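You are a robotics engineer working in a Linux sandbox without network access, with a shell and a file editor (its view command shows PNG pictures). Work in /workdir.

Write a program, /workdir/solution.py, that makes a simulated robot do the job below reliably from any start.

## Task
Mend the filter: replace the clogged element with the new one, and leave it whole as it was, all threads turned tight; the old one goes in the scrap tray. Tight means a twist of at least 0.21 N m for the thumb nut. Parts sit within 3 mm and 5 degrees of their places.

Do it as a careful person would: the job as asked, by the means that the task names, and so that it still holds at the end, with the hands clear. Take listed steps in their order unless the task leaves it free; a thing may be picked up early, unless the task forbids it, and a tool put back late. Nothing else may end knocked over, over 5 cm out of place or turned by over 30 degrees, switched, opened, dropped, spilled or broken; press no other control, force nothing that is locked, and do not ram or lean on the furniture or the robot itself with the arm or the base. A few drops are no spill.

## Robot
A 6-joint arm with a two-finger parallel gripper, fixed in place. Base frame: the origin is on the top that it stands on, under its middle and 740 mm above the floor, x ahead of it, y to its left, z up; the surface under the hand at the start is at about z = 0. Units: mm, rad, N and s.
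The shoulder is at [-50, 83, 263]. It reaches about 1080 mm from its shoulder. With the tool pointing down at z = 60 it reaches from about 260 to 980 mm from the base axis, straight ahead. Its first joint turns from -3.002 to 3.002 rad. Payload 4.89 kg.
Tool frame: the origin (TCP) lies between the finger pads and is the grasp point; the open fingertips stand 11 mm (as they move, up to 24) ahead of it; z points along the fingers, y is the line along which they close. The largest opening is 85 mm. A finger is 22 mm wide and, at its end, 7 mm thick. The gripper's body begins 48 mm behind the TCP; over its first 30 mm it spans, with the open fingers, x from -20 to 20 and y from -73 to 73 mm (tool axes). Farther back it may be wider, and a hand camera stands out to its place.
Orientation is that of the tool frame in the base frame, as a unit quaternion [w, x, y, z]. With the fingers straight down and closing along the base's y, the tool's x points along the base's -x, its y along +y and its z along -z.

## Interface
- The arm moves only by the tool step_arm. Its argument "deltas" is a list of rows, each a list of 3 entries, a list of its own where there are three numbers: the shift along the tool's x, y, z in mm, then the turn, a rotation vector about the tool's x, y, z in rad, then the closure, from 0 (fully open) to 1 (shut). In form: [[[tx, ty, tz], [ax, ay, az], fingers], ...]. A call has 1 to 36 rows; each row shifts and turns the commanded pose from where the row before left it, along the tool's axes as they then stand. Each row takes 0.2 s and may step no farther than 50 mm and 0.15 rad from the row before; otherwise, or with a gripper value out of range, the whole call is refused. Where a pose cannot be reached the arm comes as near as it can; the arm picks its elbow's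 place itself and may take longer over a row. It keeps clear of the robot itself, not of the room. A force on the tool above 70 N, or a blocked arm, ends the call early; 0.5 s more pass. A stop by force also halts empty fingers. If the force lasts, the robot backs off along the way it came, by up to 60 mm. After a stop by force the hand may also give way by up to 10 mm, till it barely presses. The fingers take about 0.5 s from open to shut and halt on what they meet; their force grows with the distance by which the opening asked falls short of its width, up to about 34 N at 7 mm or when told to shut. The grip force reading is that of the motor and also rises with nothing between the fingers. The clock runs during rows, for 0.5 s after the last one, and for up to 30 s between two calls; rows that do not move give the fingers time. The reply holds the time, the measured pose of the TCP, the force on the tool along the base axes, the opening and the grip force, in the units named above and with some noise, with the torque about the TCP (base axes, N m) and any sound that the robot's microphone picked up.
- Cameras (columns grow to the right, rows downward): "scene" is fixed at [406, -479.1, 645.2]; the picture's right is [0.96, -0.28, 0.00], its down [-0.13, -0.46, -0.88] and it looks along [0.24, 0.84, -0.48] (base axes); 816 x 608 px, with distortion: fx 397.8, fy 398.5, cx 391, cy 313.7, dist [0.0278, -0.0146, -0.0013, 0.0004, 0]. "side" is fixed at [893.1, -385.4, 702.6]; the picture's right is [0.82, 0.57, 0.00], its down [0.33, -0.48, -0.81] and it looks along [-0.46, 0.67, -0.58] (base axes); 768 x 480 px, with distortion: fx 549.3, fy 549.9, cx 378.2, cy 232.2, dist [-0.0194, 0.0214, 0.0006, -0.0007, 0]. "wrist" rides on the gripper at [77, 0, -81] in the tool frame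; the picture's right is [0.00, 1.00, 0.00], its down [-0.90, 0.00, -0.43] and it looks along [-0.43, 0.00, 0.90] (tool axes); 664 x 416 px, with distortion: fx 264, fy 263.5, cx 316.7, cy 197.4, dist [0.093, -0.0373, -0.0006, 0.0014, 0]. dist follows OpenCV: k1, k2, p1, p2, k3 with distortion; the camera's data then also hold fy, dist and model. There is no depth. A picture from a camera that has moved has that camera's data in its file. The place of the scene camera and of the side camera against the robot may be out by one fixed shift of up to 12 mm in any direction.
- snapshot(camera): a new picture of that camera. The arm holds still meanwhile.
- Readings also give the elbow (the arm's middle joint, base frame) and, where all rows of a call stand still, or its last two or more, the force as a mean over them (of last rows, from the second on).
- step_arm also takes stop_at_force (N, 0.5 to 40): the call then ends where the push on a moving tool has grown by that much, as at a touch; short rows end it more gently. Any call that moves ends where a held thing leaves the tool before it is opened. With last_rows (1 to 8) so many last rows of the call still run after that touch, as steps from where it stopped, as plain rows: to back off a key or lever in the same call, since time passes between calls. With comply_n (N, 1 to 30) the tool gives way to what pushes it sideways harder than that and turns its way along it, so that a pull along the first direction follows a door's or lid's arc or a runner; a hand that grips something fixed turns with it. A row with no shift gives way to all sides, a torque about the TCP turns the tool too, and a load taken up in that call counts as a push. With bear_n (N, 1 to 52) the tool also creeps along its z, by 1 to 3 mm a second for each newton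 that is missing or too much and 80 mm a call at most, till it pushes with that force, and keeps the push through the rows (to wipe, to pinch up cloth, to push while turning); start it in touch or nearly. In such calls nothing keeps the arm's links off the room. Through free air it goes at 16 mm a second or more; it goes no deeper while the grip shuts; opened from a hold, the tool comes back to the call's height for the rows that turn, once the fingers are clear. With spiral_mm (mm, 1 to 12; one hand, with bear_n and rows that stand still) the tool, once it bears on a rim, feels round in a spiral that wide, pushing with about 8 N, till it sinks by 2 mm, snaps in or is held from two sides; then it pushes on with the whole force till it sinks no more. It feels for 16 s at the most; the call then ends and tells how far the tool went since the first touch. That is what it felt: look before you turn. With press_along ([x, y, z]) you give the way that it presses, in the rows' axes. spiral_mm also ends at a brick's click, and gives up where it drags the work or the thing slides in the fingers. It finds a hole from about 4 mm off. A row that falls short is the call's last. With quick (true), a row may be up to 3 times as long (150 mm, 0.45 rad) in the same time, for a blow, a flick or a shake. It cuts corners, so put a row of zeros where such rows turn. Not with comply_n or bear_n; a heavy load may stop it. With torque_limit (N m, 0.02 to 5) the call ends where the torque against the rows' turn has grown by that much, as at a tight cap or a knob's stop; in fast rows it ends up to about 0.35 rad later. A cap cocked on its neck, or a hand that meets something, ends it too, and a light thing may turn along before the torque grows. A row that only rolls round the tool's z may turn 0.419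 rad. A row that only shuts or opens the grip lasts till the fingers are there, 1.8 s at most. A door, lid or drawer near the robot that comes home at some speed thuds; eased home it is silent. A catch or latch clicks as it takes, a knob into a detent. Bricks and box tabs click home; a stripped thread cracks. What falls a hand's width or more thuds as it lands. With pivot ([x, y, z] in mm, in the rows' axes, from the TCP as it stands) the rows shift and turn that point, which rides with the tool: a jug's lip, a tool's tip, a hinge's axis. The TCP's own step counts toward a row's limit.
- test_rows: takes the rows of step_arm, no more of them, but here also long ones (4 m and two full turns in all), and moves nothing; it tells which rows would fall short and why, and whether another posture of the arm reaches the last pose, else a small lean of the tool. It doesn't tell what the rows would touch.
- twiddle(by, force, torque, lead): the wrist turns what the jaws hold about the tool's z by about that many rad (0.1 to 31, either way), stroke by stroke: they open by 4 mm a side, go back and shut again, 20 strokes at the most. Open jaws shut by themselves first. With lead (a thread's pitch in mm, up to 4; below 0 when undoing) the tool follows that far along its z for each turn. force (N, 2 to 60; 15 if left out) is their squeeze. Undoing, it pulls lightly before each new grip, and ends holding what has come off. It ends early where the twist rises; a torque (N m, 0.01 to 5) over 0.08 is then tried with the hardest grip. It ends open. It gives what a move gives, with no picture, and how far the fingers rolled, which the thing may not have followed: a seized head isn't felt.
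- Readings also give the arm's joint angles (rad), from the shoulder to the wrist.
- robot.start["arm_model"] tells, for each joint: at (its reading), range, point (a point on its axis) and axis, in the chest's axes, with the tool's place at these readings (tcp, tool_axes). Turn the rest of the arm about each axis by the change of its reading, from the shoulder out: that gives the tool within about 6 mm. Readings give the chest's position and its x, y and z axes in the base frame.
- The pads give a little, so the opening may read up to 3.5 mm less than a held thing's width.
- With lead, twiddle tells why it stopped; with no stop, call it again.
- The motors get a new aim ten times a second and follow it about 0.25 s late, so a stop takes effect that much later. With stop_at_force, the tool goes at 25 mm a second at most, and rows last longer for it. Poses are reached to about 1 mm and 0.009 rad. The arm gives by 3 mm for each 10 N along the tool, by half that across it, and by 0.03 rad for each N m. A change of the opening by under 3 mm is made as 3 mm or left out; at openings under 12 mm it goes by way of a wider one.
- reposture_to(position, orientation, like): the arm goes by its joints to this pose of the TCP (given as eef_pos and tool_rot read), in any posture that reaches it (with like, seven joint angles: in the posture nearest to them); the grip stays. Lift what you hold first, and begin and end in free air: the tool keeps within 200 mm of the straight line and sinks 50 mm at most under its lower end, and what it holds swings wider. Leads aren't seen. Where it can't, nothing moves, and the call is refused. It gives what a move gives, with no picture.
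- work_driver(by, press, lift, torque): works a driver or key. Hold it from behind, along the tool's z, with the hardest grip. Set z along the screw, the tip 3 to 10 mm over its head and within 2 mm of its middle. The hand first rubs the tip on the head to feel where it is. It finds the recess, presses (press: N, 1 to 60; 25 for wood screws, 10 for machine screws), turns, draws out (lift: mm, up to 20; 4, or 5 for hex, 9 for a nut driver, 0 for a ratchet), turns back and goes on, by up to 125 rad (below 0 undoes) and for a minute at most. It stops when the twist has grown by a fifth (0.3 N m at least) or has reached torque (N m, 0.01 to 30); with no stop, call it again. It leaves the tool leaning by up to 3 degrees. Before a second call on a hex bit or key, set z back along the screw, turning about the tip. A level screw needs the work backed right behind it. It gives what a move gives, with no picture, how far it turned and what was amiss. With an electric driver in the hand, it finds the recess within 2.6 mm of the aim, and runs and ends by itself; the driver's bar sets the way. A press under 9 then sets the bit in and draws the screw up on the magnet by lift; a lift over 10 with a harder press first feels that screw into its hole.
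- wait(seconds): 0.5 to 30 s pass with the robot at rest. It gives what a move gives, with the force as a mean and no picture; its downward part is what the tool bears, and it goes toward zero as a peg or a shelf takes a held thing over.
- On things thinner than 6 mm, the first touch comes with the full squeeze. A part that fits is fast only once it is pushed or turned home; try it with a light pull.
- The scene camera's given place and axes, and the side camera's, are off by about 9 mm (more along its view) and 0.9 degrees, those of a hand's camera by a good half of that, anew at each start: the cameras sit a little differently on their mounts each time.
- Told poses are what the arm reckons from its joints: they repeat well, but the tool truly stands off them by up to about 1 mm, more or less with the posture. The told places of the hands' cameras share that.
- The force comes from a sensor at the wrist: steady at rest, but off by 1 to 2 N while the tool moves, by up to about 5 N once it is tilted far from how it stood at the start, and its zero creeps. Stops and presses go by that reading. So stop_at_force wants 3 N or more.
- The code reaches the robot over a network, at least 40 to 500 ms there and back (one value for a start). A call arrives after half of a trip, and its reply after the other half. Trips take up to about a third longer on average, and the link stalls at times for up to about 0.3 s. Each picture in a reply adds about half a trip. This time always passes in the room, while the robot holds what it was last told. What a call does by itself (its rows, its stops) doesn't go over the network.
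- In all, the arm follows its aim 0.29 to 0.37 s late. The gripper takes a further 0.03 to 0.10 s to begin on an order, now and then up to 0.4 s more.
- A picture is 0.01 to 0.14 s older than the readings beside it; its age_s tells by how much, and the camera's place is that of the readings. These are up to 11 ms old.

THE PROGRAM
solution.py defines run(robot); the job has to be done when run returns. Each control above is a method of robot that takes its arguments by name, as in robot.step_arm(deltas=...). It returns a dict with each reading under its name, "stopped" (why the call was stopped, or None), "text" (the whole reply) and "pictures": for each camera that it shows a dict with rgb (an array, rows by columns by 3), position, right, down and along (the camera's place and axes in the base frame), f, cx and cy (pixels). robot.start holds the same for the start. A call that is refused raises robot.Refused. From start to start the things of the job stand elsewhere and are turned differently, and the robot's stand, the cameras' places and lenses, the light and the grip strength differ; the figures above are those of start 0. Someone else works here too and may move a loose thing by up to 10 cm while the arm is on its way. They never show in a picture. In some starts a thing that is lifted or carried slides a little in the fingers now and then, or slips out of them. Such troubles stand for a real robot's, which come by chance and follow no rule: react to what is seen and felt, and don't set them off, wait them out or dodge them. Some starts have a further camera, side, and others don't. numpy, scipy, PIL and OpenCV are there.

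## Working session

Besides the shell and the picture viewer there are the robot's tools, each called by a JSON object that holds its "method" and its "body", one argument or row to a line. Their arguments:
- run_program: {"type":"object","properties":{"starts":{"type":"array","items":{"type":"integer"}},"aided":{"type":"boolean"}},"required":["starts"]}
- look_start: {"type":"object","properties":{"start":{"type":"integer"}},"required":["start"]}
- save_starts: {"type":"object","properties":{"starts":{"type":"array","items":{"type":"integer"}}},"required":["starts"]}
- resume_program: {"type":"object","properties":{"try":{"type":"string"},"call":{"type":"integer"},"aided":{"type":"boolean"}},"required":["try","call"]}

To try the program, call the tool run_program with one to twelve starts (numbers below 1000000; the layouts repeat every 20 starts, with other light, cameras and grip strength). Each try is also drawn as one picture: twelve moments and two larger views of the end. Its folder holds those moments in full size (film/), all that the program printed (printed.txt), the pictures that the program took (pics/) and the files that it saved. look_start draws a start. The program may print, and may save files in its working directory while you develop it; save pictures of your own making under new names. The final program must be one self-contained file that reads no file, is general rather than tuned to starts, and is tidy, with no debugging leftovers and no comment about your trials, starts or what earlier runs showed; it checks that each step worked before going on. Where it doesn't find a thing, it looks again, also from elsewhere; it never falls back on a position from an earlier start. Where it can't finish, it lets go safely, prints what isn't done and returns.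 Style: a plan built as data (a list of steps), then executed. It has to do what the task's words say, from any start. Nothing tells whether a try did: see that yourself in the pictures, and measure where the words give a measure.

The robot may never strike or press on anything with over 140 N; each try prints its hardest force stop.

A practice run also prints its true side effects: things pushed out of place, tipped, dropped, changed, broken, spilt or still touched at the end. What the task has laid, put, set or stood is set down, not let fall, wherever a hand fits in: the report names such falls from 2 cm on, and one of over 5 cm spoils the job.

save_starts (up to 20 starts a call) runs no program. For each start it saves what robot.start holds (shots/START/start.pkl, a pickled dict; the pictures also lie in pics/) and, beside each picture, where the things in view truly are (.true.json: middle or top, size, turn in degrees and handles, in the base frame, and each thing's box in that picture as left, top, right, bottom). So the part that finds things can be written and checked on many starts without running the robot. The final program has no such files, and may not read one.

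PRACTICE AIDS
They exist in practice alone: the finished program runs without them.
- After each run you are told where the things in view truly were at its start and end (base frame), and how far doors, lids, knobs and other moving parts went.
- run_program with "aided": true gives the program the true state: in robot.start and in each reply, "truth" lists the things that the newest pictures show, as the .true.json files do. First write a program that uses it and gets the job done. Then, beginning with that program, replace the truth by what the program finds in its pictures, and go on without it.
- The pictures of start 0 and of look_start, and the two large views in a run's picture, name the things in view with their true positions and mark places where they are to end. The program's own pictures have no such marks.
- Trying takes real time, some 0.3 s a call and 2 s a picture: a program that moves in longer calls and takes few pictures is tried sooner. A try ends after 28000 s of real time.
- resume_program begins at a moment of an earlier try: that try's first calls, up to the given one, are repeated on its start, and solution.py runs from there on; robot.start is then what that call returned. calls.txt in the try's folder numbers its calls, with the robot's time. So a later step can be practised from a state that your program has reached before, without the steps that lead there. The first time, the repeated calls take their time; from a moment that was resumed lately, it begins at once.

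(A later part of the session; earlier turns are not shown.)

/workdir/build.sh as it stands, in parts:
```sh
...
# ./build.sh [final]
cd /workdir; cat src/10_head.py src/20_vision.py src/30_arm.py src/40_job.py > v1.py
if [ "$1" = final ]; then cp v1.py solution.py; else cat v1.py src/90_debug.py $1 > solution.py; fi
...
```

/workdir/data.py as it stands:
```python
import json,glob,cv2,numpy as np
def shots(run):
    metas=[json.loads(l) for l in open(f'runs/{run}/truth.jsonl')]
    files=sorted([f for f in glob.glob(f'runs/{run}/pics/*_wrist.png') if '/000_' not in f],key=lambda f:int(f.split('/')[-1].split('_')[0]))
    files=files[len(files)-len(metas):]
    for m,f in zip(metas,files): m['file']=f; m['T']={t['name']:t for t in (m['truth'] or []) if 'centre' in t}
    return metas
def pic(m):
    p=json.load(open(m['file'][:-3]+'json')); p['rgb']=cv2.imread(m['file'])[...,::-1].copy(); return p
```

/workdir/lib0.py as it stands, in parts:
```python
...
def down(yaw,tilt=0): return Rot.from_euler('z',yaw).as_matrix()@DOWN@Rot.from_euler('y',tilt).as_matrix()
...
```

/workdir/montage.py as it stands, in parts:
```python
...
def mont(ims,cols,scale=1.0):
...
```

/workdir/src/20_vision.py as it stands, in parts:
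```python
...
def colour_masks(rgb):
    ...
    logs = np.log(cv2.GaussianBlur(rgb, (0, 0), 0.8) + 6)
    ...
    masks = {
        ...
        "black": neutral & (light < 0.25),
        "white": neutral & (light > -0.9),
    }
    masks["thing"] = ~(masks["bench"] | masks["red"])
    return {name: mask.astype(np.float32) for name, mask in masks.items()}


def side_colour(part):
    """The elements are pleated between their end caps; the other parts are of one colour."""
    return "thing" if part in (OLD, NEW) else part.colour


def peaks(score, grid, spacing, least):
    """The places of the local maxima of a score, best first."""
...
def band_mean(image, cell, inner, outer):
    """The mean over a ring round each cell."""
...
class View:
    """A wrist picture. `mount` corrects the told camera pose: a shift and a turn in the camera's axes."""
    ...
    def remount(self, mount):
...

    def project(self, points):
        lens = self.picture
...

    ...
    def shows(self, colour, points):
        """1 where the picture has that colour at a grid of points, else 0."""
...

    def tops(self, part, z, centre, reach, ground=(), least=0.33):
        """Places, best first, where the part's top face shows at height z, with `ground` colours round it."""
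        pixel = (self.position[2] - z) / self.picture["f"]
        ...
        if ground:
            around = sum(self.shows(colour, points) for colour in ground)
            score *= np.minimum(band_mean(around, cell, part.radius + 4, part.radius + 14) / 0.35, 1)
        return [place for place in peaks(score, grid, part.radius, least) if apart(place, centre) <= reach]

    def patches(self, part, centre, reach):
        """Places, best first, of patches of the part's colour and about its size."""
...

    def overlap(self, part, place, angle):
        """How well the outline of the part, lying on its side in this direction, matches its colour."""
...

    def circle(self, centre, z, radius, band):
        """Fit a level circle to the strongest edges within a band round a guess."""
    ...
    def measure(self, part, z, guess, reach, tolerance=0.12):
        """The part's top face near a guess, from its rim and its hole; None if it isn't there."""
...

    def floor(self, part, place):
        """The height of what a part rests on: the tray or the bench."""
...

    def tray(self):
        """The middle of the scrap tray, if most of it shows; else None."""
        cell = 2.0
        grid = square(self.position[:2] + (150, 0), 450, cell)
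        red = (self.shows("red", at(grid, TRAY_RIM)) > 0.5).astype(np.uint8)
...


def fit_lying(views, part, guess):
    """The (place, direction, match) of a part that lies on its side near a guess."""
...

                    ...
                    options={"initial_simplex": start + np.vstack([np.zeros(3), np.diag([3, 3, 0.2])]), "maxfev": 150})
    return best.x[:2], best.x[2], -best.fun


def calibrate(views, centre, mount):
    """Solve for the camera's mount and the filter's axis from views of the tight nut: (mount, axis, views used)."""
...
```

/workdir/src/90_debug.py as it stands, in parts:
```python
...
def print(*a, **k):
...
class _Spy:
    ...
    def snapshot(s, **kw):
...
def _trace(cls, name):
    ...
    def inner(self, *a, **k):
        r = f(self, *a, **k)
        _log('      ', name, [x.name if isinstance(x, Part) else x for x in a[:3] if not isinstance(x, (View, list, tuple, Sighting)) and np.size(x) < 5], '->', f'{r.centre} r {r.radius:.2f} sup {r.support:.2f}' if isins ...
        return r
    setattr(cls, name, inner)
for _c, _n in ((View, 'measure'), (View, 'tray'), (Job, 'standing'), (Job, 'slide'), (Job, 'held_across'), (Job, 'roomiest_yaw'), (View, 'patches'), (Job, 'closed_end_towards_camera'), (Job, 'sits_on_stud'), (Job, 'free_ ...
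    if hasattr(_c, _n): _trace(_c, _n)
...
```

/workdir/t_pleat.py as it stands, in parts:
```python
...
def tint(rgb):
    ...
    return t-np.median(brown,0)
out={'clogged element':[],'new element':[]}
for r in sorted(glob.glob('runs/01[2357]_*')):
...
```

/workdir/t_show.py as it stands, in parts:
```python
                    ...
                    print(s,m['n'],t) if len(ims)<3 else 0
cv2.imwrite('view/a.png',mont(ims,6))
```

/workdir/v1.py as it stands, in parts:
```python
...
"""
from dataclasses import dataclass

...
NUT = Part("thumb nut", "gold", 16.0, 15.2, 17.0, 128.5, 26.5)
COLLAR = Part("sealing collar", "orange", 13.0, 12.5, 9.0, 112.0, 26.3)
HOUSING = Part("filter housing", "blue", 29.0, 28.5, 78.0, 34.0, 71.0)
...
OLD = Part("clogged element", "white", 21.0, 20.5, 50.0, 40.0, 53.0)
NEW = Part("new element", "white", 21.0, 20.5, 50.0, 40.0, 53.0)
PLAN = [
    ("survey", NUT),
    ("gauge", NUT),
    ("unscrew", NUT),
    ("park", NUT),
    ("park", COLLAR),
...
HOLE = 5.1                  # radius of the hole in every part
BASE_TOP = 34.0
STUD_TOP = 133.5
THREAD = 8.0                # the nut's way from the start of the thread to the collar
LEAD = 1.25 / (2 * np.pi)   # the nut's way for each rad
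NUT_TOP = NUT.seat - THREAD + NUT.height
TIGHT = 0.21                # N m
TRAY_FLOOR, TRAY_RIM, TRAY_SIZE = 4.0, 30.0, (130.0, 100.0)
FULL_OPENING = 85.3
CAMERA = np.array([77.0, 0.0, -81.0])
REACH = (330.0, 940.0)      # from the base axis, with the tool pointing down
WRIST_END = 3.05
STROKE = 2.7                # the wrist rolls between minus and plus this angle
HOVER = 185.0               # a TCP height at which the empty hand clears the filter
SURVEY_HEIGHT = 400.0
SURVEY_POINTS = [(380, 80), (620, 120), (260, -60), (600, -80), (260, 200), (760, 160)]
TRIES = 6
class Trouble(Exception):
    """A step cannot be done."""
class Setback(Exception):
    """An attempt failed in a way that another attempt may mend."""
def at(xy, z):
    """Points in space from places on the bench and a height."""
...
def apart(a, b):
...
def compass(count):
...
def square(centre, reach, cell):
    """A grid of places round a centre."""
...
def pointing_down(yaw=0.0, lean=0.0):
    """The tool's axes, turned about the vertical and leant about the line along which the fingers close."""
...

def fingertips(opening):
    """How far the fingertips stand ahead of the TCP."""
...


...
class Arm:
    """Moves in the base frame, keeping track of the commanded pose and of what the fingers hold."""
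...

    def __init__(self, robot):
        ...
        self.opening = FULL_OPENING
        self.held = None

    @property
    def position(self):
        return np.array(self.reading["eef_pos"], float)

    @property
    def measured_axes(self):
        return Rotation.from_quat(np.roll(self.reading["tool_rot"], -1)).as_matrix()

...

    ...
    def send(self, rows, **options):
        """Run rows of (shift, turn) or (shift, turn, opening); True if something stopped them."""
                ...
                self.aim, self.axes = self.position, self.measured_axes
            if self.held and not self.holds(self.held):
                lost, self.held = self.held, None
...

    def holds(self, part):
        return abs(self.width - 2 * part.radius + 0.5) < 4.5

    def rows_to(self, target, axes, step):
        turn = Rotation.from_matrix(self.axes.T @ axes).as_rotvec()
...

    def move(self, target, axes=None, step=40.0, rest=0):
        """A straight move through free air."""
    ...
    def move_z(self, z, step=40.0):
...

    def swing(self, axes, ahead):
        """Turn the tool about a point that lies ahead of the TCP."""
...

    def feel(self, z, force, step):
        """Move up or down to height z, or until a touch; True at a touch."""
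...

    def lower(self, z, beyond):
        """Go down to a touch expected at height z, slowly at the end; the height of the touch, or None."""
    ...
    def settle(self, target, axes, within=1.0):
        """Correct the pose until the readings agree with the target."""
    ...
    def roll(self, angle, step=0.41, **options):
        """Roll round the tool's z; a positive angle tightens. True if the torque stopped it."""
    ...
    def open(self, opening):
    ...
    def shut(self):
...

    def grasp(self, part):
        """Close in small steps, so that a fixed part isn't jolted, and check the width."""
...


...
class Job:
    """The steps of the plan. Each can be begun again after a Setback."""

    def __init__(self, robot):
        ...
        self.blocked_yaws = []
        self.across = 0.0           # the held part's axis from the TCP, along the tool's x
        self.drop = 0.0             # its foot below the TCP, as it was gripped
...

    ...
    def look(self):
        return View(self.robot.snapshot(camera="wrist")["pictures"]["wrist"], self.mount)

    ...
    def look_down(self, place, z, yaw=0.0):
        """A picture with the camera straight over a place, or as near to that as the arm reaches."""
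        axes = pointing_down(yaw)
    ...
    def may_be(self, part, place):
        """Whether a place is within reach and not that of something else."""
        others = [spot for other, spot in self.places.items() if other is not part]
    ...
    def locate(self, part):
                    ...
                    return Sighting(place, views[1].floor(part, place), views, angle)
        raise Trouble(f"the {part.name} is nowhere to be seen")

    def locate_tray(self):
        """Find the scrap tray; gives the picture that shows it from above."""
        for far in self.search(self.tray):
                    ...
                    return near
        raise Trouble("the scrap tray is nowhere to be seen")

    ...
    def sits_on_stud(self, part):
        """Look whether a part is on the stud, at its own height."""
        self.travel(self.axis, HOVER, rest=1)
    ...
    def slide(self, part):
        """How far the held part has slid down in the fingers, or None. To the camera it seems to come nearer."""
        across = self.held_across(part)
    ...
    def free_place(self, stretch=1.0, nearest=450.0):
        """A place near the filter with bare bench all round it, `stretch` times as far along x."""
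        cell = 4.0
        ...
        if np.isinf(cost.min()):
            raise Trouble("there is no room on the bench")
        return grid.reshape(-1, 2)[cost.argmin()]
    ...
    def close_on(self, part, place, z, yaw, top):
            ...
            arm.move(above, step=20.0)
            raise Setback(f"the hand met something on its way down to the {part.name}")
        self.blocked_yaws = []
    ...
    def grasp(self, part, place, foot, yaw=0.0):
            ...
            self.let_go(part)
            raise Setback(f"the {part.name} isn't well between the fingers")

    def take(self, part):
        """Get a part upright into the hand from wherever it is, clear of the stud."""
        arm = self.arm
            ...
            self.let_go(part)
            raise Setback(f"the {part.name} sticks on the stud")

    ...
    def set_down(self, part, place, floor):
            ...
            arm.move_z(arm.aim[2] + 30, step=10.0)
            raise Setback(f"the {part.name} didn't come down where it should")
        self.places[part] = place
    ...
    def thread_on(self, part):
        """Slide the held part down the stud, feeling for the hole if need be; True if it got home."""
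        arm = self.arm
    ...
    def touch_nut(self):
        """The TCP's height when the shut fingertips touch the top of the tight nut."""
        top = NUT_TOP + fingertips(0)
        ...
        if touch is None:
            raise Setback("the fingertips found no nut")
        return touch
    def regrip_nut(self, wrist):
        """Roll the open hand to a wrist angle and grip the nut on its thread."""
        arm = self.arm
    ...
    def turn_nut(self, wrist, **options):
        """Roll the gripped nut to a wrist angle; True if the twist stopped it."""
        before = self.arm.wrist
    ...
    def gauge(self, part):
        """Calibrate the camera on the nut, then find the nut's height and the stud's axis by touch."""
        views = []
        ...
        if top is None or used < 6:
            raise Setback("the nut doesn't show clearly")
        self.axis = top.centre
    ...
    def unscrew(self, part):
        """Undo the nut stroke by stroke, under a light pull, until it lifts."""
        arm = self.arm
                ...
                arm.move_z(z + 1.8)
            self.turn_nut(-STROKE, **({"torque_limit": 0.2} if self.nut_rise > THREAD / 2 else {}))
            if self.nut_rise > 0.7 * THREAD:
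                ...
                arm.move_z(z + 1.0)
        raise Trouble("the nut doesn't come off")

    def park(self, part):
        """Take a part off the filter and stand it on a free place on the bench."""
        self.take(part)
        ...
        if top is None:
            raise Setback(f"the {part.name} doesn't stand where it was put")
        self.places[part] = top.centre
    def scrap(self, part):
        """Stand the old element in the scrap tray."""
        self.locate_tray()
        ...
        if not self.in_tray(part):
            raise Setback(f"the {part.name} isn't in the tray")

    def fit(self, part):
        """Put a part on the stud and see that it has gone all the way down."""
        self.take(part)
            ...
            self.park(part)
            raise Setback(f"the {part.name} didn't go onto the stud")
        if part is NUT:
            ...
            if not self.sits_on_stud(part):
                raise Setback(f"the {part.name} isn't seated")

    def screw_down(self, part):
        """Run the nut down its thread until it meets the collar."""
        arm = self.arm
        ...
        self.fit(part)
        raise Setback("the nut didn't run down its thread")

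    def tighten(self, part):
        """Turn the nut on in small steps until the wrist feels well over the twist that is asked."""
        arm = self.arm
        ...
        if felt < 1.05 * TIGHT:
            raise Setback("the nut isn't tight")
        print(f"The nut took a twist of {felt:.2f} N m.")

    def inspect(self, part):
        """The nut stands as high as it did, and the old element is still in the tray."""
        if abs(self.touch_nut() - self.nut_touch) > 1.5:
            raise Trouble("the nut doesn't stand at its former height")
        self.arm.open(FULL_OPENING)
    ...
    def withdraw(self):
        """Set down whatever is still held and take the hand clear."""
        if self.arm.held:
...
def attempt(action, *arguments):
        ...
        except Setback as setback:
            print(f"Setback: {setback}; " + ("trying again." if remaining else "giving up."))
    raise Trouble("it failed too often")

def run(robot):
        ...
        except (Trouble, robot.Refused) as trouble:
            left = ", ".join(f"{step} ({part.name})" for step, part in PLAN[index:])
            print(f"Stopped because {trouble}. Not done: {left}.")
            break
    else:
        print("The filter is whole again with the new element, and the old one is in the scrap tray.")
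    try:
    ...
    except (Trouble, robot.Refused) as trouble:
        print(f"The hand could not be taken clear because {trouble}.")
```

```bash
cd /workdir && cp -r src src_v2 && python3 - <<'E'
def sub(s,a,b):
    assert s.count(a)==1,(s.count(a),a)
    return s.replace(a,b)
def between(s,a,b,new):
    i=s.index(a); j=s.index(b,i) if b else len(s)
    return s[:i]+new+s[j:]

p='src/10_head.py'; s=open(p).read()
s=sub(s,"""REACH = (330.0, 940.0)      # from the base axis, with the tool pointing down
""","""HALF_PAD = 11.0
REACH = (195.0, 1070.0)     # from the base axis, with the hand leaning as LEANS says
LEANS = {195: 0.85, 220: 0.68, 250: 0.5, 310: 0.3, 365: 0.0, 950: 0.0, 1070: -0.45}
QUARTER_TURN = (0.96, -0.61)    # the hand's lean before and after it
""")
s=sub(s,"SURVEY_POINTS = [(380, 80), (620, 120), (260, -60), (600, -80), (260, 200), (760, 160)]",
 "SURVEY_POINTS = [(440, 80), (260, -40), (260, 220), (580, 280), (760, 100), (600, -90)]")
s=sub(s,"def fingertips(opening):",'''def lean_at(place):
    """The lean with which the hand gets down to the bench at a place."""
    return np.interp(np.linalg.norm(place), list(LEANS), list(LEANS.values()))


def fingertips(opening):''')
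open(p,'w').write(s)

p='src/20_vision.py'; s=open(p).read()
s=sub(s,'''        "white": neutral & (light > -0.9),
    }
    masks["thing"] = ~(masks["bench"] | masks["red"])
''','''        "white": neutral & (light > -0.9),
        "dark": light < -1.0,
    }
    masks["ground"] = masks["bench"] | masks["red"]
    masks["pleats"] = ~(masks["ground"] | masks["blue"])
''')
s=sub(s,'return "thing" if part in','return "pleats" if part in')
s=sub(s,"def tops(self, part, z, centre, reach, ground=(), least=0.33):","def tops(self, part, z, centre, reach, ground=None, least=0.33):")
s=sub(s,"with `ground` colours round it","with the `ground` colour round it")
s=sub(s,'''            around = sum(self.shows(colour, points) for colour in ground)
            score *= np.minimum(band_mean(around, cell, part.radius + 4, part.radius + 14) / 0.35, 1)
''','''            around = band_mean(self.shows(ground, points), cell, part.radius + 4, part.radius + 14)
            score *= np.minimum(around / 0.35, 1)
''')
s=between(s,"    def patches(","    def overlap(",'''    def patches(self, part, before):
        """Places, best first, where something like the part covers ground that an earlier view showed bare."""
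        cell = 2.0
        grid = square(*self.field, cell)
        points = at(grid, min(part.radius, part.height))
        colour = self.shows(side_colour(part), points) * before.shows("ground", points)
        size = np.sqrt(2 * part.radius * part.height / np.pi)
        extent = np.hypot(part.radius, part.height / 2)
        score = band_mean(colour, cell, 0, size) - band_mean(colour, cell, extent + 5, extent + 15)
        return list(peaks(score, grid, 2 * extent, 0.35))

''')
s=sub(s,"    def project(self, points):",'''    @property
    def field(self):
        """The middle and the half width of the part of the bench that is worth searching."""
        return self.position[:2] + (80, 0), 330.0

    def project(self, points):''')
s=sub(s,"    def floor(self, part, place):",'''    def has_hole(self, place, z):
        """Whether a hole shows at this height; deeper down it would look smaller."""
        hole = self.circle(place, z, HOLE, 2.0)
        return hole.support > 0.4 and hole.radius > 0.86 * HOLE

    def element(self, place, foot):
        """Which element stands at a place, by the shade of its pleats."""
        facing = (self.position[:2] - place) / apart(self.position[:2], place)
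        pleats = at(np.tile(place + facing * NEW.rim, (20, 1)), foot + np.linspace(0.3, 0.8, 20) * NEW.height)
        return OLD if self.shows("dark", pleats[None]).mean() > 0.5 else NEW

    def floor(self, part, place):''')
s=sub(s,"grid = square(self.position[:2] + (150, 0), 450, cell)","grid = square(self.field[0], 450, cell)")
open(p,'w').write(s)

p='src/30_arm.py'; s=open(p).read()
s=sub(s,"        self.held = None\n\n    @property\n    def position","        self.held = None\n        self.held_width = 0.0\n\n    @property\n    def position")
s=sub(s,"if self.held and not self.holds(self.held):","if self.held and self.width < self.held_width - 6:")
s=between(s,"    def holds(self, part):","    def rows_to","")
s=between(s,"    def swing(","    def feel(","")
s=between(s,"    def grasp(self, part):",None,'''    def grasp(self, part, width):
        """Close in small steps, so that a fixed part isn't jolted, and check the width."""
        openings = [width + 4.0 - 3.2 * i for i in range(4)] + [0.0]
        self.send([(*self.STILL, opening) for opening in openings] + [self.STILL] * 2)
        if abs(self.width - width) > 0.3 * width:
            raise Setback(f"the fingers missed the {part.name}")
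        self.held, self.held_width = part, self.width

''')
open(p,'w').write(s)
E
cat > src/40_job.py <<'E'

# ---------------------------------------------------------------- the job

UPRIGHT = pointing_down()


def reachable(place):
    return REACH[0] < np.linalg.norm(place) < REACH[1]


def carry_height(part):
    """A TCP height at which a part clears the stud even if it has slid to the very fingertips."""
    return STUD_TOP + 4 + fingertips(2 * part.radius) + part.height


@dataclass
class Sighting:
    place: np.ndarray
    floor: float
    views: list
    upright: bool
    lying: float = None     # the direction of its axis, if it is on its side


@dataclass
class Grip:
    place: np.ndarray
    low: float              # height of the lowest corner of the pads
    width: float
    yaw: float = 0.0
    lean: float = 0.0

    @classmethod
    def upright(cls, part, place, foot):
        return cls(place, foot + part.grip - fingertips(2 * part.radius), 2 * part.radius)

    @property
    def axes(self):
        return pointing_down(self.yaw, self.lean)

    @property
    def tcp(self):
        corner = (-HALF_PAD * np.clip(self.lean / 0.3, -1, 1), 0.0, fingertips(self.width))
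        return at(self.place, self.low) - self.axes @ corner

    def outline(self):
        """Points on the fingers, the knuckles, the camera and the wrist of the opened hand."""
        fingers = [(x, side * (self.width / 2 + y), z) for x in (-13, 13) for side in (-1, 1)
                   for y, z in ((12, 20), (20, 20), (28, -15))]
        knuckles = [(x, side * y, -45) for x in (-22, 22) for side in (-1, 1) for y in (55, 78)]
        camera = [(x, y, -60) for x in (70, 100) for y in (-25, 0, 25)]
        wrist = [(*point, z) for point in 45 * compass(4) for z in (-110, -170)]
        return np.array(fingers + knuckles + camera + wrist, float) @ self.axes.T + self.tcp


class Job:
    """The steps of the plan. Each can be begun again after a Setback."""

    def __init__(self, robot):
        self.robot = robot
        self.arm = Arm(robot)
        self.mount = np.zeros(6)
        self.survey_views = []      # the bench as it was, from each of SURVEY_POINTS
        self.axis = None            # the stud, as the arm reckons it with the tool at yaw 0
        self.nut_touch = None       # TCP height at which shut fingertips touch the tight nut
        self.nut_rise = 0.0         # how far the nut has been undone
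        self.regrips = {}           # where the nut was felt, by the angle of the wrist
        self.places = {}            # where each loose part was last seen
        self.tray = None
        self.blocked_places = []
        self.blocked_grips = []
        self.across = 0.0           # the held part's axis from the TCP, along the tool's x
        self.drop = 0.0             # its foot below the TCP, as it was gripped
        self.seen_across = 0.0      # where its top showed then

    # ---- looking

    def look(self):
        return View(self.robot.snapshot(camera="wrist")["pictures"]["wrist"], self.mount)

    def travel(self, place, z, axes=UPRIGHT, rest=0):
        self.arm.travel(at(place, z), axes, carry_height(self.arm.held) if self.arm.held else HOVER, rest)

    def look_down(self, place, z, yaw=0.0):
        """A picture with the camera straight over a place, or as near to that as the arm reaches."""
        if z > max(self.arm.aim[2] + 3, HOVER + 60):
            self.arm.move_z(z)
        place = np.maximum(place, (REACH[0], -np.inf))
        axes = pointing_down(yaw, max(lean_at(place), 0.0))
        target = place - (axes @ CAMERA)[:2]
        farthest = np.interp(z, [280, SURVEY_HEIGHT], [930, 860])
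        self.travel(target * min(1.0, farthest / np.linalg.norm(target)), z, axes, rest=1)
        return self.look()

    def search(self, last_seen):
        """Pairs of views, (now, at the survey): from near where a thing was last seen, then from all over."""
        yield self.look_down(last_seen - (75, 0), 280.0), None
        for index in np.argsort(apart(SURVEY_POINTS, last_seen - (80, 0))):
            yield self.look_down(SURVEY_POINTS[index], SURVEY_HEIGHT), self.survey_views[index]

    def may_be(self, part, place):
        """Whether a place is within reach and not that of something else."""
        others = [spot for other, spot in self.places.items() if other is not part]
        return (reachable(place) and apart(place, self.axis) > part.radius
                and all(apart(place, spot) > 20 for spot in others))

    def candidates(self, part, view, before):
        """The (place, floor) of whatever looks like the part: standing on the bench or the filter, or toppled."""
        hint = self.places.get(part, self.axis)
        tops = view.tops(part, part.height, *view.field, "ground")
        found = [(place, 0.0) for place in sorted(tops, key=lambda place: apart(place, hint))]
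        if before:
            found += [(place, 0.0) for place in view.patches(part, before)]
            for floor, reach in ((BASE_TOP, 55), (COLLAR.seat, HOUSING.radius)):
                found += [(place, floor) for place in view.tops(part, floor + part.height, self.axis, reach)]
        return [(place, floor) for place, floor in found if self.may_be(part, place)]

    def examine(self, part, place, floor):
        """Look closely at a candidate; a Sighting if it is the part."""
        z = floor + part.height
        near = self.look_down(place, max(HOVER, z + 125))
        top = near.measure(part, z, place, 25.0)
        if top is not None and top.support > 0.6:
            upright = part is not HOUSING or near.has_hole(top.centre, z)
            return Sighting(top.centre, floor or near.floor(part, top.centre), [near], upright)
        if floor == 0:
            views = [near, self.look_down(place - (110, 0), HOVER + 30)]
            place, angle, match = fit_lying(views, part, place)
            if match > 0.55:
                return Sighting(place, near.floor(part, place), views, False, angle)
        return None

    def locate(self, part):
        """Find a loose part."""
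        for view, before in self.search(self.places.get(part, self.axis)):
            examined = []
            for place, floor in self.candidates(part, view, before):
                if len(examined) < 3 and all(apart(place, other) > 20 for other in examined):
                    examined.append(place)
                    seen = self.examine(part, place, floor)
                    if seen and self.may_be(part, seen.place):
                        self.places[part] = seen.place
                        seen.views.append(view)
                        return seen
        raise Trouble(f"the {part.name} is nowhere to be seen")

    def locate_tray(self):
        """Find the scrap tray; gives the picture that shows it from above."""
        for far, _ in self.search(self.tray):
            place = far.tray()
            if place is not None and reachable(place):
                near = far if apart(far.position[:2], place) < 90 else self.look_down(place - (60, 0), 280.0)
                place = near.tray()
                if place is not None:
                    self.tray = place
                    return near
        raise Trouble("the scrap tray is nowhere to be seen")

    def in_tray(self, part):
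        tops = self.locate_tray().tops(part, TRAY_FLOOR + part.height, self.tray, 45.0, "red")
        if tops:
            self.places[part] = tops[0]
        return bool(tops)

    def sits_on_stud(self, part):
        """Look whether a part is on the stud, at its own height."""
        self.travel(self.axis, HOVER, rest=1)
        top = self.look().measure(part, part.seat + part.height, self.axis, 6.0)
        return top is not None and apart(top.centre, self.axis) < 3.5

    def held_across(self, view, part, slide=0.0):
        """Where the held part's top shows, along the tool's x; None if it isn't between the fingers like that."""
        tcp = self.arm.position
        top = view.measure(part, tcp[2] - self.drop - slide + part.height, tcp[:2], 12.0)
        return None if top is None else self.arm.axes[:2, 0] @ (top.centre - tcp[:2])

    def slide(self, part):
        """How far the held part has slid down in the fingers, or None. To the camera it seems to come nearer."""
        view = self.look()
        for slide in (0.0, 8.0, 16.0):
            across = self.held_across(view, part, slide)
            if across is not None:
                return slide + (across - self.seen_across) * (self.drop + slide - part.height - CAMERA[2]) / CAMERA[0]
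        return None

    def free_place(self, stretch=1.0, nearest=450.0):
        """A place near the filter with bare bench all round it, `stretch` times as far along x."""
        cell = 4.0
        grid = square(self.axis, 380, cell)
        bare = np.max([view.shows("bench", at(grid, 0.0)) for view in self.survey_views], axis=0) > 0.5
        bare = ~ndimage.binary_opening(~bare, np.ones((3, 3)))
        things = [(place, part.radius) for part, place in self.places.items()]
        things += [(place, 25) for place in self.blocked_places] + [(self.tray, 70), (self.axis, 55)]
        for place, radius in things:
            bare &= apart(grid, place) > radius
        room = ndimage.distance_transform_edt(np.pad(bare, 1), (cell / stretch, cell))[1:-1, 1:-1]
        camera = grid + (UPRIGHT @ CAMERA)[:2]
        cost = apart(grid, self.axis) + 8 * np.maximum(80 - room, 0) + 8 * np.maximum(85 - apart(camera, self.axis), 0)
        cost[(apart(grid, 0) < nearest) | (apart(grid, 0) > 830) | (room < 40)] = np.inf
        if np.isinf(cost.min()):
            raise Trouble("there is no room on the bench")
        return grid.reshape(-1, 2)[cost.argmin()]

    def best_grip(self, part, seen):
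        """The grip within the arm's reach that keeps the hand best clear of the part's neighbours."""
        def crowding(grip):
            points = grip.outline()
            now, before = (np.max([view.shows("ground", points[None])[0] for view in views], axis=0)
                           for views in (seen.views, self.survey_views))
            hidden = np.where(points[:, 2] > HOUSING.height + 4, 0.4 * (1 - np.maximum(now, before)), 1 - now)
            by_stud = np.maximum(1 - apart(points[:, :2], self.axis) / 35, 0) * (points[:, 2] < STUD_TOP + 15)
            tried = sum(apart(grip.place, other.place) < 15 and abs(np.sin(grip.yaw - other.yaw)) < 0.3
                        for other in self.blocked_grips)
            return hidden.sum() + 10 * by_stud.sum() + 8 * tried + 1.5 * (abs(grip.yaw) + (grip.yaw != 0))

        if seen.lying is None:
            grip = Grip.upright(part, seen.place, seen.floor)
            grips = [replace(grip, yaw=yaw) for yaw in np.arange(-8, 9) * np.pi / 16]
        else:
            widths = [2 * part.radius, part.height]
            grips = [Grip(seen.place, seen.floor + 0.4 * part.radius, widths[i % 2], seen.lying + i * np.pi / 2)
                     for i in range(-2, 3)]
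        for grip in grips:
            grip.lean = lean_at(seen.place) / np.cos(grip.yaw - np.arctan2(*seen.place[::-1]))
        grips = [grip for grip in grips if grip.width < 60 and abs(grip.yaw) < 2.3 and -0.62 < grip.lean < 1.05]
        if not grips:
            raise Trouble(f"the hand cannot get at the {part.name}")
        return min(grips, key=crowding)

    # ---- handling

    def let_go(self):
        """Open the fingers round a part that rests on something, and draw them back."""
        self.arm.open(self.arm.width + 14)
        self.arm.move(self.arm.aim - 30 * self.arm.axes[:, 2], step=15.0)

    def hover(self, grip, top):
        """Bring the opened hand over a part whose top is at the given height."""
        above = at(grip.tcp[:2], max(top + 32, 115.0))
        self.arm.opening = min(grip.width + 22, FULL_OPENING)
        self.travel(above[:2], above[2], grip.axes)
        self.arm.settle(above, grip.axes)

    def close_on(self, part, grip):
        """Come down round a part, ready to stop at a touch, and close on it."""
        arm, above = self.arm, self.arm.aim
        if arm.feel(grip.tcp[2], 5.0, 5.0) and arm.position[2] > grip.tcp[2] + 2:
            self.blocked_grips.append(grip)
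            arm.move(above, step=20.0)
            raise Setback(f"the hand met something on its way down to the {part.name}")
        arm.grasp(part, grip.width)

    def grasp(self, part, grip, foot):
        """Grip an upright part, see that it is the right one and well between the fingers, and note how."""
        arm, top = self.arm, foot + part.height
        self.hover(grip, top)
        if part in self.places:
            view, face = self.look(), at(grip.place + 0.7 * part.rim * compass(16), top)
            if view.shows("ground", face[None]).mean() > 0.25 and not view.measure(part, top, grip.place, 4.0):
                raise Setback(f"the {part.name} is no longer where it was")
        self.close_on(part, grip)
        self.across = arm.axes[:2, 0] @ (grip.place - arm.position[:2])
        self.drop = arm.position[2] - foot
        view = self.look()
        self.seen_across = self.held_across(view, part)
        if self.seen_across is None or abs(self.seen_across - self.across) > 4.0 or abs(arm.width - grip.width) > 4.0:
            self.let_go()
            raise Setback(f"the {part.name} isn't well between the fingers")
        if part in (OLD, NEW) and part in self.places and view.element(grip.place, foot) is not part:
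            self.places[view.element(grip.place, foot)] = self.places.pop(part)
            self.let_go()
            raise Setback(f"that is not the {part.name}")
        self.places.pop(part, None)

    def reposition(self, part, seen):
        """Bring an awkwardly placed part to an open place; once it is there, give it a quarter turn."""
        arm = self.arm
        del self.places[part]
        goal = self.free_place(stretch=2.2, nearest=540.0)
        self.places[part] = seen.place
        middle, other_middle = (part.height / 2, part.radius)[::1 if seen.lying is None else -1]
        if not seen.upright and apart(seen.place, goal) < 40 and abs(seen.lying or 0.0) < 0.4:
            grip = Grip(seen.place, max(middle - 14, 3.0), 2 * part.radius, seen.lying or 0.0, QUARTER_TURN[0])
            axes, rest, height = pointing_down(lean=QUARTER_TURN[1]), other_middle, 110.0
        else:
            grip = self.best_grip(part, seen)
            yaw = 0.0 if grip.width == 2 * part.radius else -np.pi / 2
            axes, rest, height = pointing_down(yaw, grip.lean), middle, carry_height(part)
        self.hover(grip, seen.floor + 2 * middle)
        self.close_on(part, grip)
        in_hand = arm.axes.T @ (at(seen.place, seen.floor + middle) - arm.position)
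        target = at(goal, max(rest, 13.0)) - axes @ in_hand
        try:
            arm.move_z(height, step=15.0)
            arm.move(at(target[:2], height), axes, step=25.0)
            self.places[part] = goal
        finally:
            if arm.held:
                arm.lower(target[2], beyond=14.0)
                self.let_go()

    def take(self, part):
        """Get a part upright into the hand from wherever it is, clear of the stud."""
        arm = self.arm
        if arm.held is not part:
            arm.open(FULL_OPENING)
            if part not in self.places and self.sits_on_stud(part):
                self.grasp(part, Grip.upright(part, self.axis, part.seat), part.seat)
            else:
                for _ in range(TRIES):
                    seen = self.locate(part)
                    if seen.upright and lean_at(seen.place) == 0:
                        break
                    self.reposition(part, seen)
                    arm.open(FULL_OPENING)
                else:
                    raise Trouble(f"the {part.name} cannot be stood up")
                self.grasp(part, self.best_grip(part, seen), seen.floor)
        if apart(arm.aim[:2], self.axis) > 15:
            arm.move_z(arm.aim[2] + 20, step=10.0)
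        elif arm.aim[2] < STUD_TOP + self.drop + 6 and arm.feel(STUD_TOP + self.drop + 8, 12.0, 5.0):
            self.let_go()
            raise Setback(f"the {part.name} sticks on the stud")

    def set_down(self, part, place, floor):
        arm = self.arm
        self.travel(place - self.across * UPRIGHT[:2, 0], floor + 65 + self.drop, rest=1)
        slide = self.slide(part)
        rest = floor + self.drop + (10.0 if slide is None else slide)
        touch = arm.lower(rest, beyond=16.0)
        if touch is None or touch > rest + 7:
            self.blocked_places.append(place)
            arm.move_z(arm.aim[2] + 30, step=10.0)
            raise Setback(f"the {part.name} didn't come down where it should")
        self.places[part] = place
        self.let_go()

    def thread_on(self, part):
        """Slide the held part down the stud, feeling for the hole if need be; True if it got home."""
        arm = self.arm
        above = at(self.axis - self.across * UPRIGHT[:2, 0], carry_height(part))
        self.travel(above[:2], above[2])
        arm.settle(above, UPRIGHT, within=0.35)
        slide = self.slide(part)
        if slide is None or abs(slide) > 9:
            return False
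        entry = STUD_TOP - (part.height - 4 if part is HOUSING else 0)
        home = part.seat + self.drop
        if arm.lower(entry + self.drop + slide, beyond=3.0) is None:
            arm.lower(home + slide, beyond=8.0)
        doubt = 2.5 if part is NUT else 12.0
        for width, allowed in ((4.0, min(slide, 0) + doubt), (7.0, slide + doubt)):
            if arm.position[2] > home + allowed:
                arm.send([arm.STILL] * 3, bear_n=6.0, spiral_mm=width)
        return arm.position[2] < home + slide + doubt

    def touch_nut(self):
        """The TCP's height when the shut fingertips touch the top of the tight nut."""
        self.travel(self.axis, HOVER)
        self.arm.shut()
        touch = self.arm.lower(NUT_TOP + fingertips(0), beyond=8.0)
        self.arm.move_z(HOVER)
        if touch is None:
            raise Setback("the fingertips found no nut")
        return touch

    def reach_nut(self):
        """Come down round the nut where it is on its thread, and close on it."""
        foot = NUT.seat - THREAD + self.nut_rise
        grip = Grip.upright(NUT, self.axis, foot)
        self.hover(grip, foot + NUT.height)
        self.close_on(NUT, grip)

    def regrip_nut(self, wrist):
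        """Roll the open hand to a wrist angle and grip the nut on its thread."""
        arm = self.arm
        z = NUT.seat - THREAD + self.nut_rise + NUT.grip
        if apart(arm.aim, at(self.axis, z)) > 8:
            self.reach_nut()
        arm.open(2 * NUT.radius + 12)
        arm.roll(wrist - arm.wrist)
        arm.settle(at(self.regrips.get(wrist, self.axis), z), pointing_down(arm.yaw))
        arm.grasp(NUT, 2 * NUT.radius)
        self.regrips[wrist] = arm.position[:2]

    def turn_nut(self, wrist, **options):
        """Roll the gripped nut to a wrist angle; True if the twist stopped it."""
        before = self.arm.wrist
        stopped = self.arm.roll(wrist - before, **options)
        self.nut_rise = float(np.clip(self.nut_rise - (self.arm.wrist - before) * LEAD, 0, THREAD))
        return stopped

    def nut_lifts(self, z):
        """Pull lightly on the nut, gripped at height z; True if it is off its thread."""
        try:
            if self.arm.feel(z + 9, 5.0, 1.0):
                self.arm.move_z(z + 1.0)
                return False
        except Setback:
            return not self.arm.held
        return True

    # ---- the steps

    def survey(self, part):
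        """Picture the whole bench, and find the filter by its nut, the new element and the tray."""
        self.survey_views = views = [self.look_down(point, SURVEY_HEIGHT) for point in SURVEY_POINTS]
        nuts = [(apart(view.position[:2], place), *place) for view in views
                for place in view.tops(part, NUT_TOP, *view.field, "blue") if lean_at(place) == 0]
        trays = [(apart(view.position[:2], place), *place) for view in views
                 for place in [view.tray()] if place is not None and lean_at(place) == 0]
        if not nuts or not trays:
            raise Setback("the filter and the scrap tray don't both show")
        self.axis, self.tray = np.array(min(nuts)[1:]), np.array(min(trays)[1:])
        elements = [(apart(view.position[:2], place), *place) for view in views
                    for place, _ in self.candidates(NEW, view, None)]
        if not elements:
            raise Setback(f"the {NEW.name} doesn't show")
        self.places[NEW] = np.array(min(elements)[1:])

    def gauge(self, part):
        """Calibrate the camera on the nut, then find the nut's height and the stud's axis by touch."""
        views = []
        for z, yaw in [(320.0, 0.0)] + [(HOVER, yaw) for yaw in (0.0, 1.2, 2.4, -1.2, -2.4, 0.0)]:
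            views.append(self.look_down(self.axis, z, yaw))
            self.mount, self.axis, _ = calibrate(views, self.axis, self.mount)
        self.travel(self.axis, HOVER, rest=1)
        self.mount, self.axis, used = calibrate(views + [self.look()], self.axis, self.mount)
        for view in self.survey_views + views:
            view.remount(self.mount)
        top = views[-1].measure(part, NUT_TOP, self.axis, 6.0)
        if top is None or used < 6:
            raise Setback("the nut doesn't show clearly")
        self.axis = top.centre
        self.nut_touch = self.touch_nut()
        self.reach_nut()
        self.axis[1] = self.arm.position[1]

    def unscrew(self, part):
        """Undo the nut stroke by stroke, under a light pull, until it lifts."""
        arm = self.arm
        for _ in range(14):
            self.regrip_nut(STROKE)
            z = arm.aim[2]
            if self.nut_rise > 0:
                arm.move_z(z + 1.8)
            self.turn_nut(-STROKE, **({"torque_limit": 0.2} if self.nut_rise > THREAD / 2 else {}))
            if self.nut_rise > 0.7 * THREAD and self.nut_lifts(z):
                self.across, self.seen_across, self.drop = 0.0, 0.0, part.grip
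                return
        raise Trouble("the nut doesn't come off")

    def park(self, part):
        """Take a part off the filter and stand it on a free place on the bench."""
        self.take(part)
        self.set_down(part, self.free_place(), 0.0)
        self.travel(self.places[part], HOVER, rest=1)
        top = self.look().measure(part, part.height, self.places[part], 12.0)
        if top is None:
            raise Setback(f"the {part.name} doesn't stand where it was put")
        self.places[part] = top.centre

    def scrap(self, part):
        """Stand the old element in the scrap tray."""
        self.locate_tray()
        self.take(part)
        self.set_down(part, self.tray, TRAY_FLOOR)
        self.arm.open(FULL_OPENING)
        if not self.in_tray(part):
            raise Setback(f"the {part.name} isn't in the tray")

    def fit(self, part):
        """Put a part on the stud and see that it has gone all the way down."""
        self.take(part)
        if not self.thread_on(part):
            self.park(part)
            raise Setback(f"the {part.name} didn't go onto the stud")
        if part is NUT:
            self.nut_rise = THREAD
        else:
            self.let_go()
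            if not self.sits_on_stud(part):
                raise Setback(f"the {part.name} isn't seated")

    def screw_down(self, part):
        """Run the nut down its thread until it meets the collar."""
        arm = self.arm
        if self.nut_rise > THREAD - 1 and arm.held is not part:
            self.fit(part)
        for stroke in range(14):
            if stroke or arm.held is not part:
                self.regrip_nut(-STROKE)
            arm.move_z(arm.aim[2] - 0.8)
            before = arm.wrist
            if self.turn_nut(STROKE, step=0.3, torque_limit=0.12):
                if self.nut_rise < 2.0:
                    return
                if arm.wrist - before < 1.0:
                    break
        self.unscrew(part)
        self.park(part)
        raise Setback("the nut didn't run down its thread")

    def tighten(self, part):
        """Turn the nut on in small steps until the wrist feels well over the twist that is asked."""
        arm = self.arm
        self.regrip_nut(-1.0)
        twists, felt = [], 0.0
        while felt < 1.35 * TIGHT and len(twists) < 30:
            arm.send([(np.zeros(3), np.array([0, 0, 0.05])), arm.STILL])
            twists.append(arm.twist)
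            felt = max(felt, sum(twists[-4:]) / 4)
        self.let_go()
        if felt < 1.05 * TIGHT:
            raise Setback("the nut isn't tight")
        print(f"The nut took a twist of {felt:.2f} N m.")

    def inspect(self, part):
        """The nut stands as high as it did, and the old element is still in the tray."""
        if abs(self.touch_nut() - self.nut_touch) > 1.5:
            raise Trouble("the nut doesn't stand at its former height")
        self.arm.open(FULL_OPENING)
        if not self.in_tray(OLD):
            self.scrap(OLD)

    def withdraw(self):
        """Set down whatever is still held and take the hand clear."""
        if self.arm.held:
            self.park(self.arm.held)
        self.arm.move_z(max(self.arm.aim[2], 300.0))


def attempt(action, *arguments):
    for remaining in reversed(range(TRIES)):
        try:
            return action(*arguments)
        except Setback as setback:
            print(f"Setback: {setback}; " + ("trying again." if remaining else "giving up."))
    raise Trouble("it failed too often")


def run(robot):
    job = Job(robot)
    for index, (step, part) in enumerate(PLAN):
        try:
            attempt(getattr(job, step), part)
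        except (Trouble, robot.Refused) as trouble:
            left = ", ".join(f"{step} ({part.name})" for step, part in PLAN[index:])
            print(f"Stopped because {trouble}. Not done: {left}.")
            break
    else:
        print("The filter is whole again with the new element, and the old one is in the scrap tray.")
    try:
        attempt(job.withdraw)
    except (Trouble, robot.Refused) as trouble:
        print(f"The hand could not be taken clear because {trouble}.")
E
sed -i 's/from dataclasses import dataclass/from dataclasses import dataclass, replace/' src/10_head.py
python3 - <<'E'
p='/workdir/src/20_vision.py'; s=open(p).read()
s=s.replace("return best.x[:2], best.x[2], -best.fun","return best.x[:2], (best.x[2] + np.pi / 2) % np.pi - np.pi / 2, -best.fun")
open(p,'w').write(s)
p='/workdir/src/90_debug.py'; s=open(p).read()
s=s.replace("(Job, 'standing')","(Job, 'candidates'), (View, 'has_hole'), (View, 'element'), (Job, 'best_grip'), (Job, 'examine')")
s=s.replace("if isinstance(r, Circle) else r)","if isinstance(r, Circle) else (r.place, r.floor, r.upright, r.lying) if isinstance(r, Sighting) else r.name if isinstance(r, Part) else r)")
open(p,'w').write(s)
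E
./build.sh; cat > t_lying.py <<'E'
import cv2,numpy as np,sys
from data import *
import v1
np.set_printoptions(precision=2,suppress=True)
P={p.name:p for p in (v1.NUT,v1.COLLAR,v1.HOUSING,v1.MAGNET,v1.OLD,v1.NEW)}
for s in (11,1,2,3,5,7,8,9):
    ms=shots(f'017_start{s}')
    for i in range(len(ms)-12,len(ms)):
        m=ms[i]; V=v1.View(pic(m),np.array(m['mount']))
        for n,t in m['T'].items():
            if n in P and t['centre'][2]>0 and v1.apart(V.position[:2],t['centre'][:2])<12 and V.position[2]<280:
                part=P[n]; c=np.array(t['centre'][:2]); W=v1.View(pic(ms[i-1]),np.array(m['mount']))
                top=V.measure(part,part.height,c+[5,-4],25.)
                pl,a,mt=v1.fit_lying([V,W],part,c+[5,-4])
                print(s,m['n'],n[:10].ljust(10),'tilt',t['tilt'],'yaw',t['yaw'],'| top',None if top is None else ((top.centre-c),round(top.support,2),V.has_hole(top.centre,part.height)),'| lying',pl-c,round(np.degrees(a)),round(mt,2))
E
python3 t_lying.py
```

```text
1061 v1.py
11 227 thumb nut  tilt 0 yaw -151.0 | top (array([ 0.38, -0.64]), np.float64(1.0), np.True_) | lying [-2.75 -0.21] -9 0.7
11 232 sealing co tilt 0 yaw 0.0 | top (array([ 0.3, -0.2]), np.float64(1.0), np.True_) | lying [-4.85  0.14] -3 0.62
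11 237 new elemen tilt 55 yaw -69.0 | top None | lying [ 2.84 -0.8 ] 12 0.71
1 181 thumb nut  tilt 0 yaw 162.0 | top (array([-0.64,  0.07]), np.float64(0.97), np.True_) | lying [-2.73  0.  ] 0 0.67
1 186 sealing co tilt 180 yaw 2.0 | top (array([-0.07,  0.41]), np.float64(1.0), np.True_) | lying [-5.55 -0.28] 16 0.62
1 191 filter hou tilt 0 yaw 0.0 | top (array([-0.13, -0.09]), np.float64(0.99), np.True_) | lying [7.33 3.58] -2 0.62
1 196 magnet rin tilt 0 yaw 0.0 | top (array([-0.39,  0.12]), np.float64(0.84), np.True_) | lying [-6.49  0.1 ] 3 0.6
1 201 clogged el tilt 0 yaw 0.0 | top (array([-0.77, -0.09]), np.float64(1.0), np.True_) | lying [ 2.02 -0.8 ] 6 0.71
1 206 new elemen tilt 90 yaw 36.0 | top None | lying [-0.67  0.39] -54 0.94
2 175 sealing co tilt 180 yaw 89.0 | top (array([ 1.06, -0.41]), np.float64(1.0), np.True_) | lying [-4.41 -0.13] -5 0.61
2 180 filter hou tilt 0 yaw 0.0 | top (array([ 0.22, -0.44]), np.float64(1.0), np.True_) | lying [ 8.93 -0.01] -15 0.61
2 185 magnet rin tilt 180 yaw -18.0 | top (array([ 0.67, -0.76]), np.float64(0.91), np.True_) | lying [-5.06 -1.02] -1 0.62
2 190 clogged el tilt 90 yaw 87.0 | top None | lying [0.69 0.16] -2 0.65
2 195 new elemen tilt 90 yaw -164.0 | top None | lying [ 1.48 -1.04] -71 0.71
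3 183 thumb nut  tilt 0 yaw 162.0 | top (array([-0.66,  0.32]), np.float64(1.0), np.True_) | lying [-2.58  0.35] 2 0.69
3 188 sealing co tilt 180 yaw 93.0 | top (array([0.03, 0.37]), np.float64(1.0), np.True_) | lying [-5.75 -0.39] 4 0.63
3 193 filter hou tilt 0 yaw 0.0 | top (array([-0.29,  0.5 ]), np.float64(1.0), np.True_) | lying [ 6.93 -0.38] 18 0.62
3 198 magnet rin tilt 0 yaw 0.0 | top (array([-0.02,  0.56]), np.float64(0.88), np.True_) | lying [-5.85  0.45] 3 0.62
3 203 clogged el tilt 90 yaw -90.0 | top None | lying [ 0.33 -1.49] -1 0.58
3 208 new elemen tilt 180 yaw 84.0 | top (array([-0.94,  0.97]), np.float64(1.0), np.True_) | lying [2.53 1.79] -9 0.67
5 180 thumb nut  tilt 0 yaw -178.0 | top (array([-0.14, -0.91]), np.float64(1.0), np.True_) | lying [-2.86 -0.69] -12 0.69
5 185 sealing co tilt 0 yaw -1.0 | top (array([-0.85, -0.04]), np.float64(1.0), np.True_) | lying [-6.47 -0.47] 2 0.63
5 190 filter hou tilt 0 yaw -1.0 | top (array([-1.06, -0.09]), np.float64(1.0), np.True_) | lying [ 7.03 -0.47] 13 0.62
5 195 magnet rin tilt 0 yaw 0.0 | top (array([-0.89, -0.15]), np.float64(0.74), np.True_) | lying [-4.77 -0.36] 5 0.61
5 200 clogged el tilt 90 yaw 66.0 | top None | lying [ 1.46 -1.23] -25 0.64
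5 205 new elemen tilt 90 yaw 7.0 | top None | lying [-0.62 -0.48] -82 0.78
7 179 thumb nut  tilt 180 yaw -141.0 | top (array([1.13, 0.  ]), np.float64(1.0), np.True_) | lying [-2.3   0.74] 2 0.68
7 184 sealing co tilt 0 yaw 0.0 | top (array([0.55, 0.42]), np.float64(1.0), np.True_) | lying [-5.17  0.6 ] -2 0.63
7 189 filter hou tilt 90 yaw 41.0 | top None | lying [0.83 0.55] -49 0.95
7 194 magnet rin tilt 0 yaw 0.0 | top (array([0.53, 0.49]), np.float64(0.88), np.True_) | lying [-5.42 -0.93] 23 0.57
7 199 clogged el tilt 0 yaw 0.0 | top (array([0.62, 0.49]), np.float64(1.0), np.True_) | lying [3.39 1.07] 2 0.66
7 204 new elemen tilt 90 yaw -156.0 | top None | lying [0.6  0.22] -67 0.78
8 186 thumb nut  tilt 0 yaw 177.0 | top (array([-0.15,  0.76]), np.float64(1.0), np.True_) | lying [-2.76  0.65] -1 0.7
8 191 sealing co tilt 0 yaw 1.0 | top (array([-0.41,  0.79]), np.float64(1.0), np.True_) | lying [-5.55 -0.94] 23 0.61
8 196 filter hou tilt 90 yaw -44.0 | top (array([16.91, 15.98]), np.float64(0.4), np.False_) | lying [0.16 1.33] 46 0.87
8 201 magnet rin tilt 0 yaw 0.0 | top (array([0.14, 0.45]), np.float64(0.58), np.True_) | lying [12.02 -4.85] -60 0.36
8 206 clogged el tilt 0 yaw 0.0 | top (array([-0.34,  0.65]), np.float64(1.0), np.True_) | lying [2.17 1.26] -8 0.65
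8 211 new elemen tilt 90 yaw -166.0 | top None | lying [0.4  0.75] -77 0.92
9 179 thumb nut  tilt 0 yaw -165.0 | top (array([-0.35, -1.01]), np.float64(0.99), np.True_) | lying [-3.15 -0.53] -6 0.69
9 184 sealing co tilt 0 yaw 1.0 | top (array([ 0.17, -0.54]), np.float64(1.0), np.True_) | lying [-5.32  0.11] -1 0.63
9 189 filter hou tilt 90 yaw -31.0 | top None | lying [-0.68 -0.51] 59 0.94
9 194 magnet rin tilt 0 yaw 0.0 | top (array([-0.34, -0.92]), np.float64(0.78), np.True_) | lying [-0.57 -1.16] -21 0.54
9 199 clogged el tilt 90 yaw 36.0 | top None | lying [ 0.46 -1.23] -54 0.72
9 204 new elemen tilt 0 yaw 104.0 | top (array([-0.51, -0.82]), np.float64(1.0), np.True_) | lying [ 4.75 -2.35] -5 0.67
```

```bash
cd /workdir && cat > t_m.py <<'E'
import cv2,numpy as np,sys
from data import *
from montage import mont
import v1
from t_pleat import tint
ims=[]
for s,n,name in ((2,190,'clogged element'),(3,203,'clogged element'),(5,200,'clogged element'),(9,199,'clogged element'),(2,195,'new element'),(5,205,'new element')):
    m=[m for m in shots(f'017_start{s}') if m['n']==n][0]
    V=v1.View(pic(m),np.array(m['mount'])); u,v=V.project(np.array(m['T'][name]['centre']))
    cut=lambda im: cv2.resize(cv2.getRectSubPix(im.astype(np.float32),(120,120),(float(u),float(v))),None,fx=2,fy=2)
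    T=tint(V.rgb)
    ims+=[cut(V.rgb[...,::-1]).astype(np.uint8),np.dstack([cut(V.masks['pleats'])*255]*3).astype(np.uint8),cv2.applyColorMap(np.clip(cut(T[...,2])*80+160,0,255).astype(np.uint8),cv2.COLORMAP_JET)]
    print(s,n,np.median(cv2.getRectSubPix(T.astype(np.float32),(20,20),(float(u),float(v))).reshape(-1,3),0).round(2))
cv2.imwrite('view/a.png',mont(ims,6))
E
python3 t_m.py | tail -6
```

```text
2 190 [ 0.17 -0.21 -1.15]
3 203 [ 0.16 -0.19 -1.09]
5 200 [ 0.16 -0.21 -1.1 ]
9 199 [ 0.17 -0.23 -1.13]
2 195 [-0.14  0.08  0.52]
5 205 [-0.14  0.08  0.54]
```

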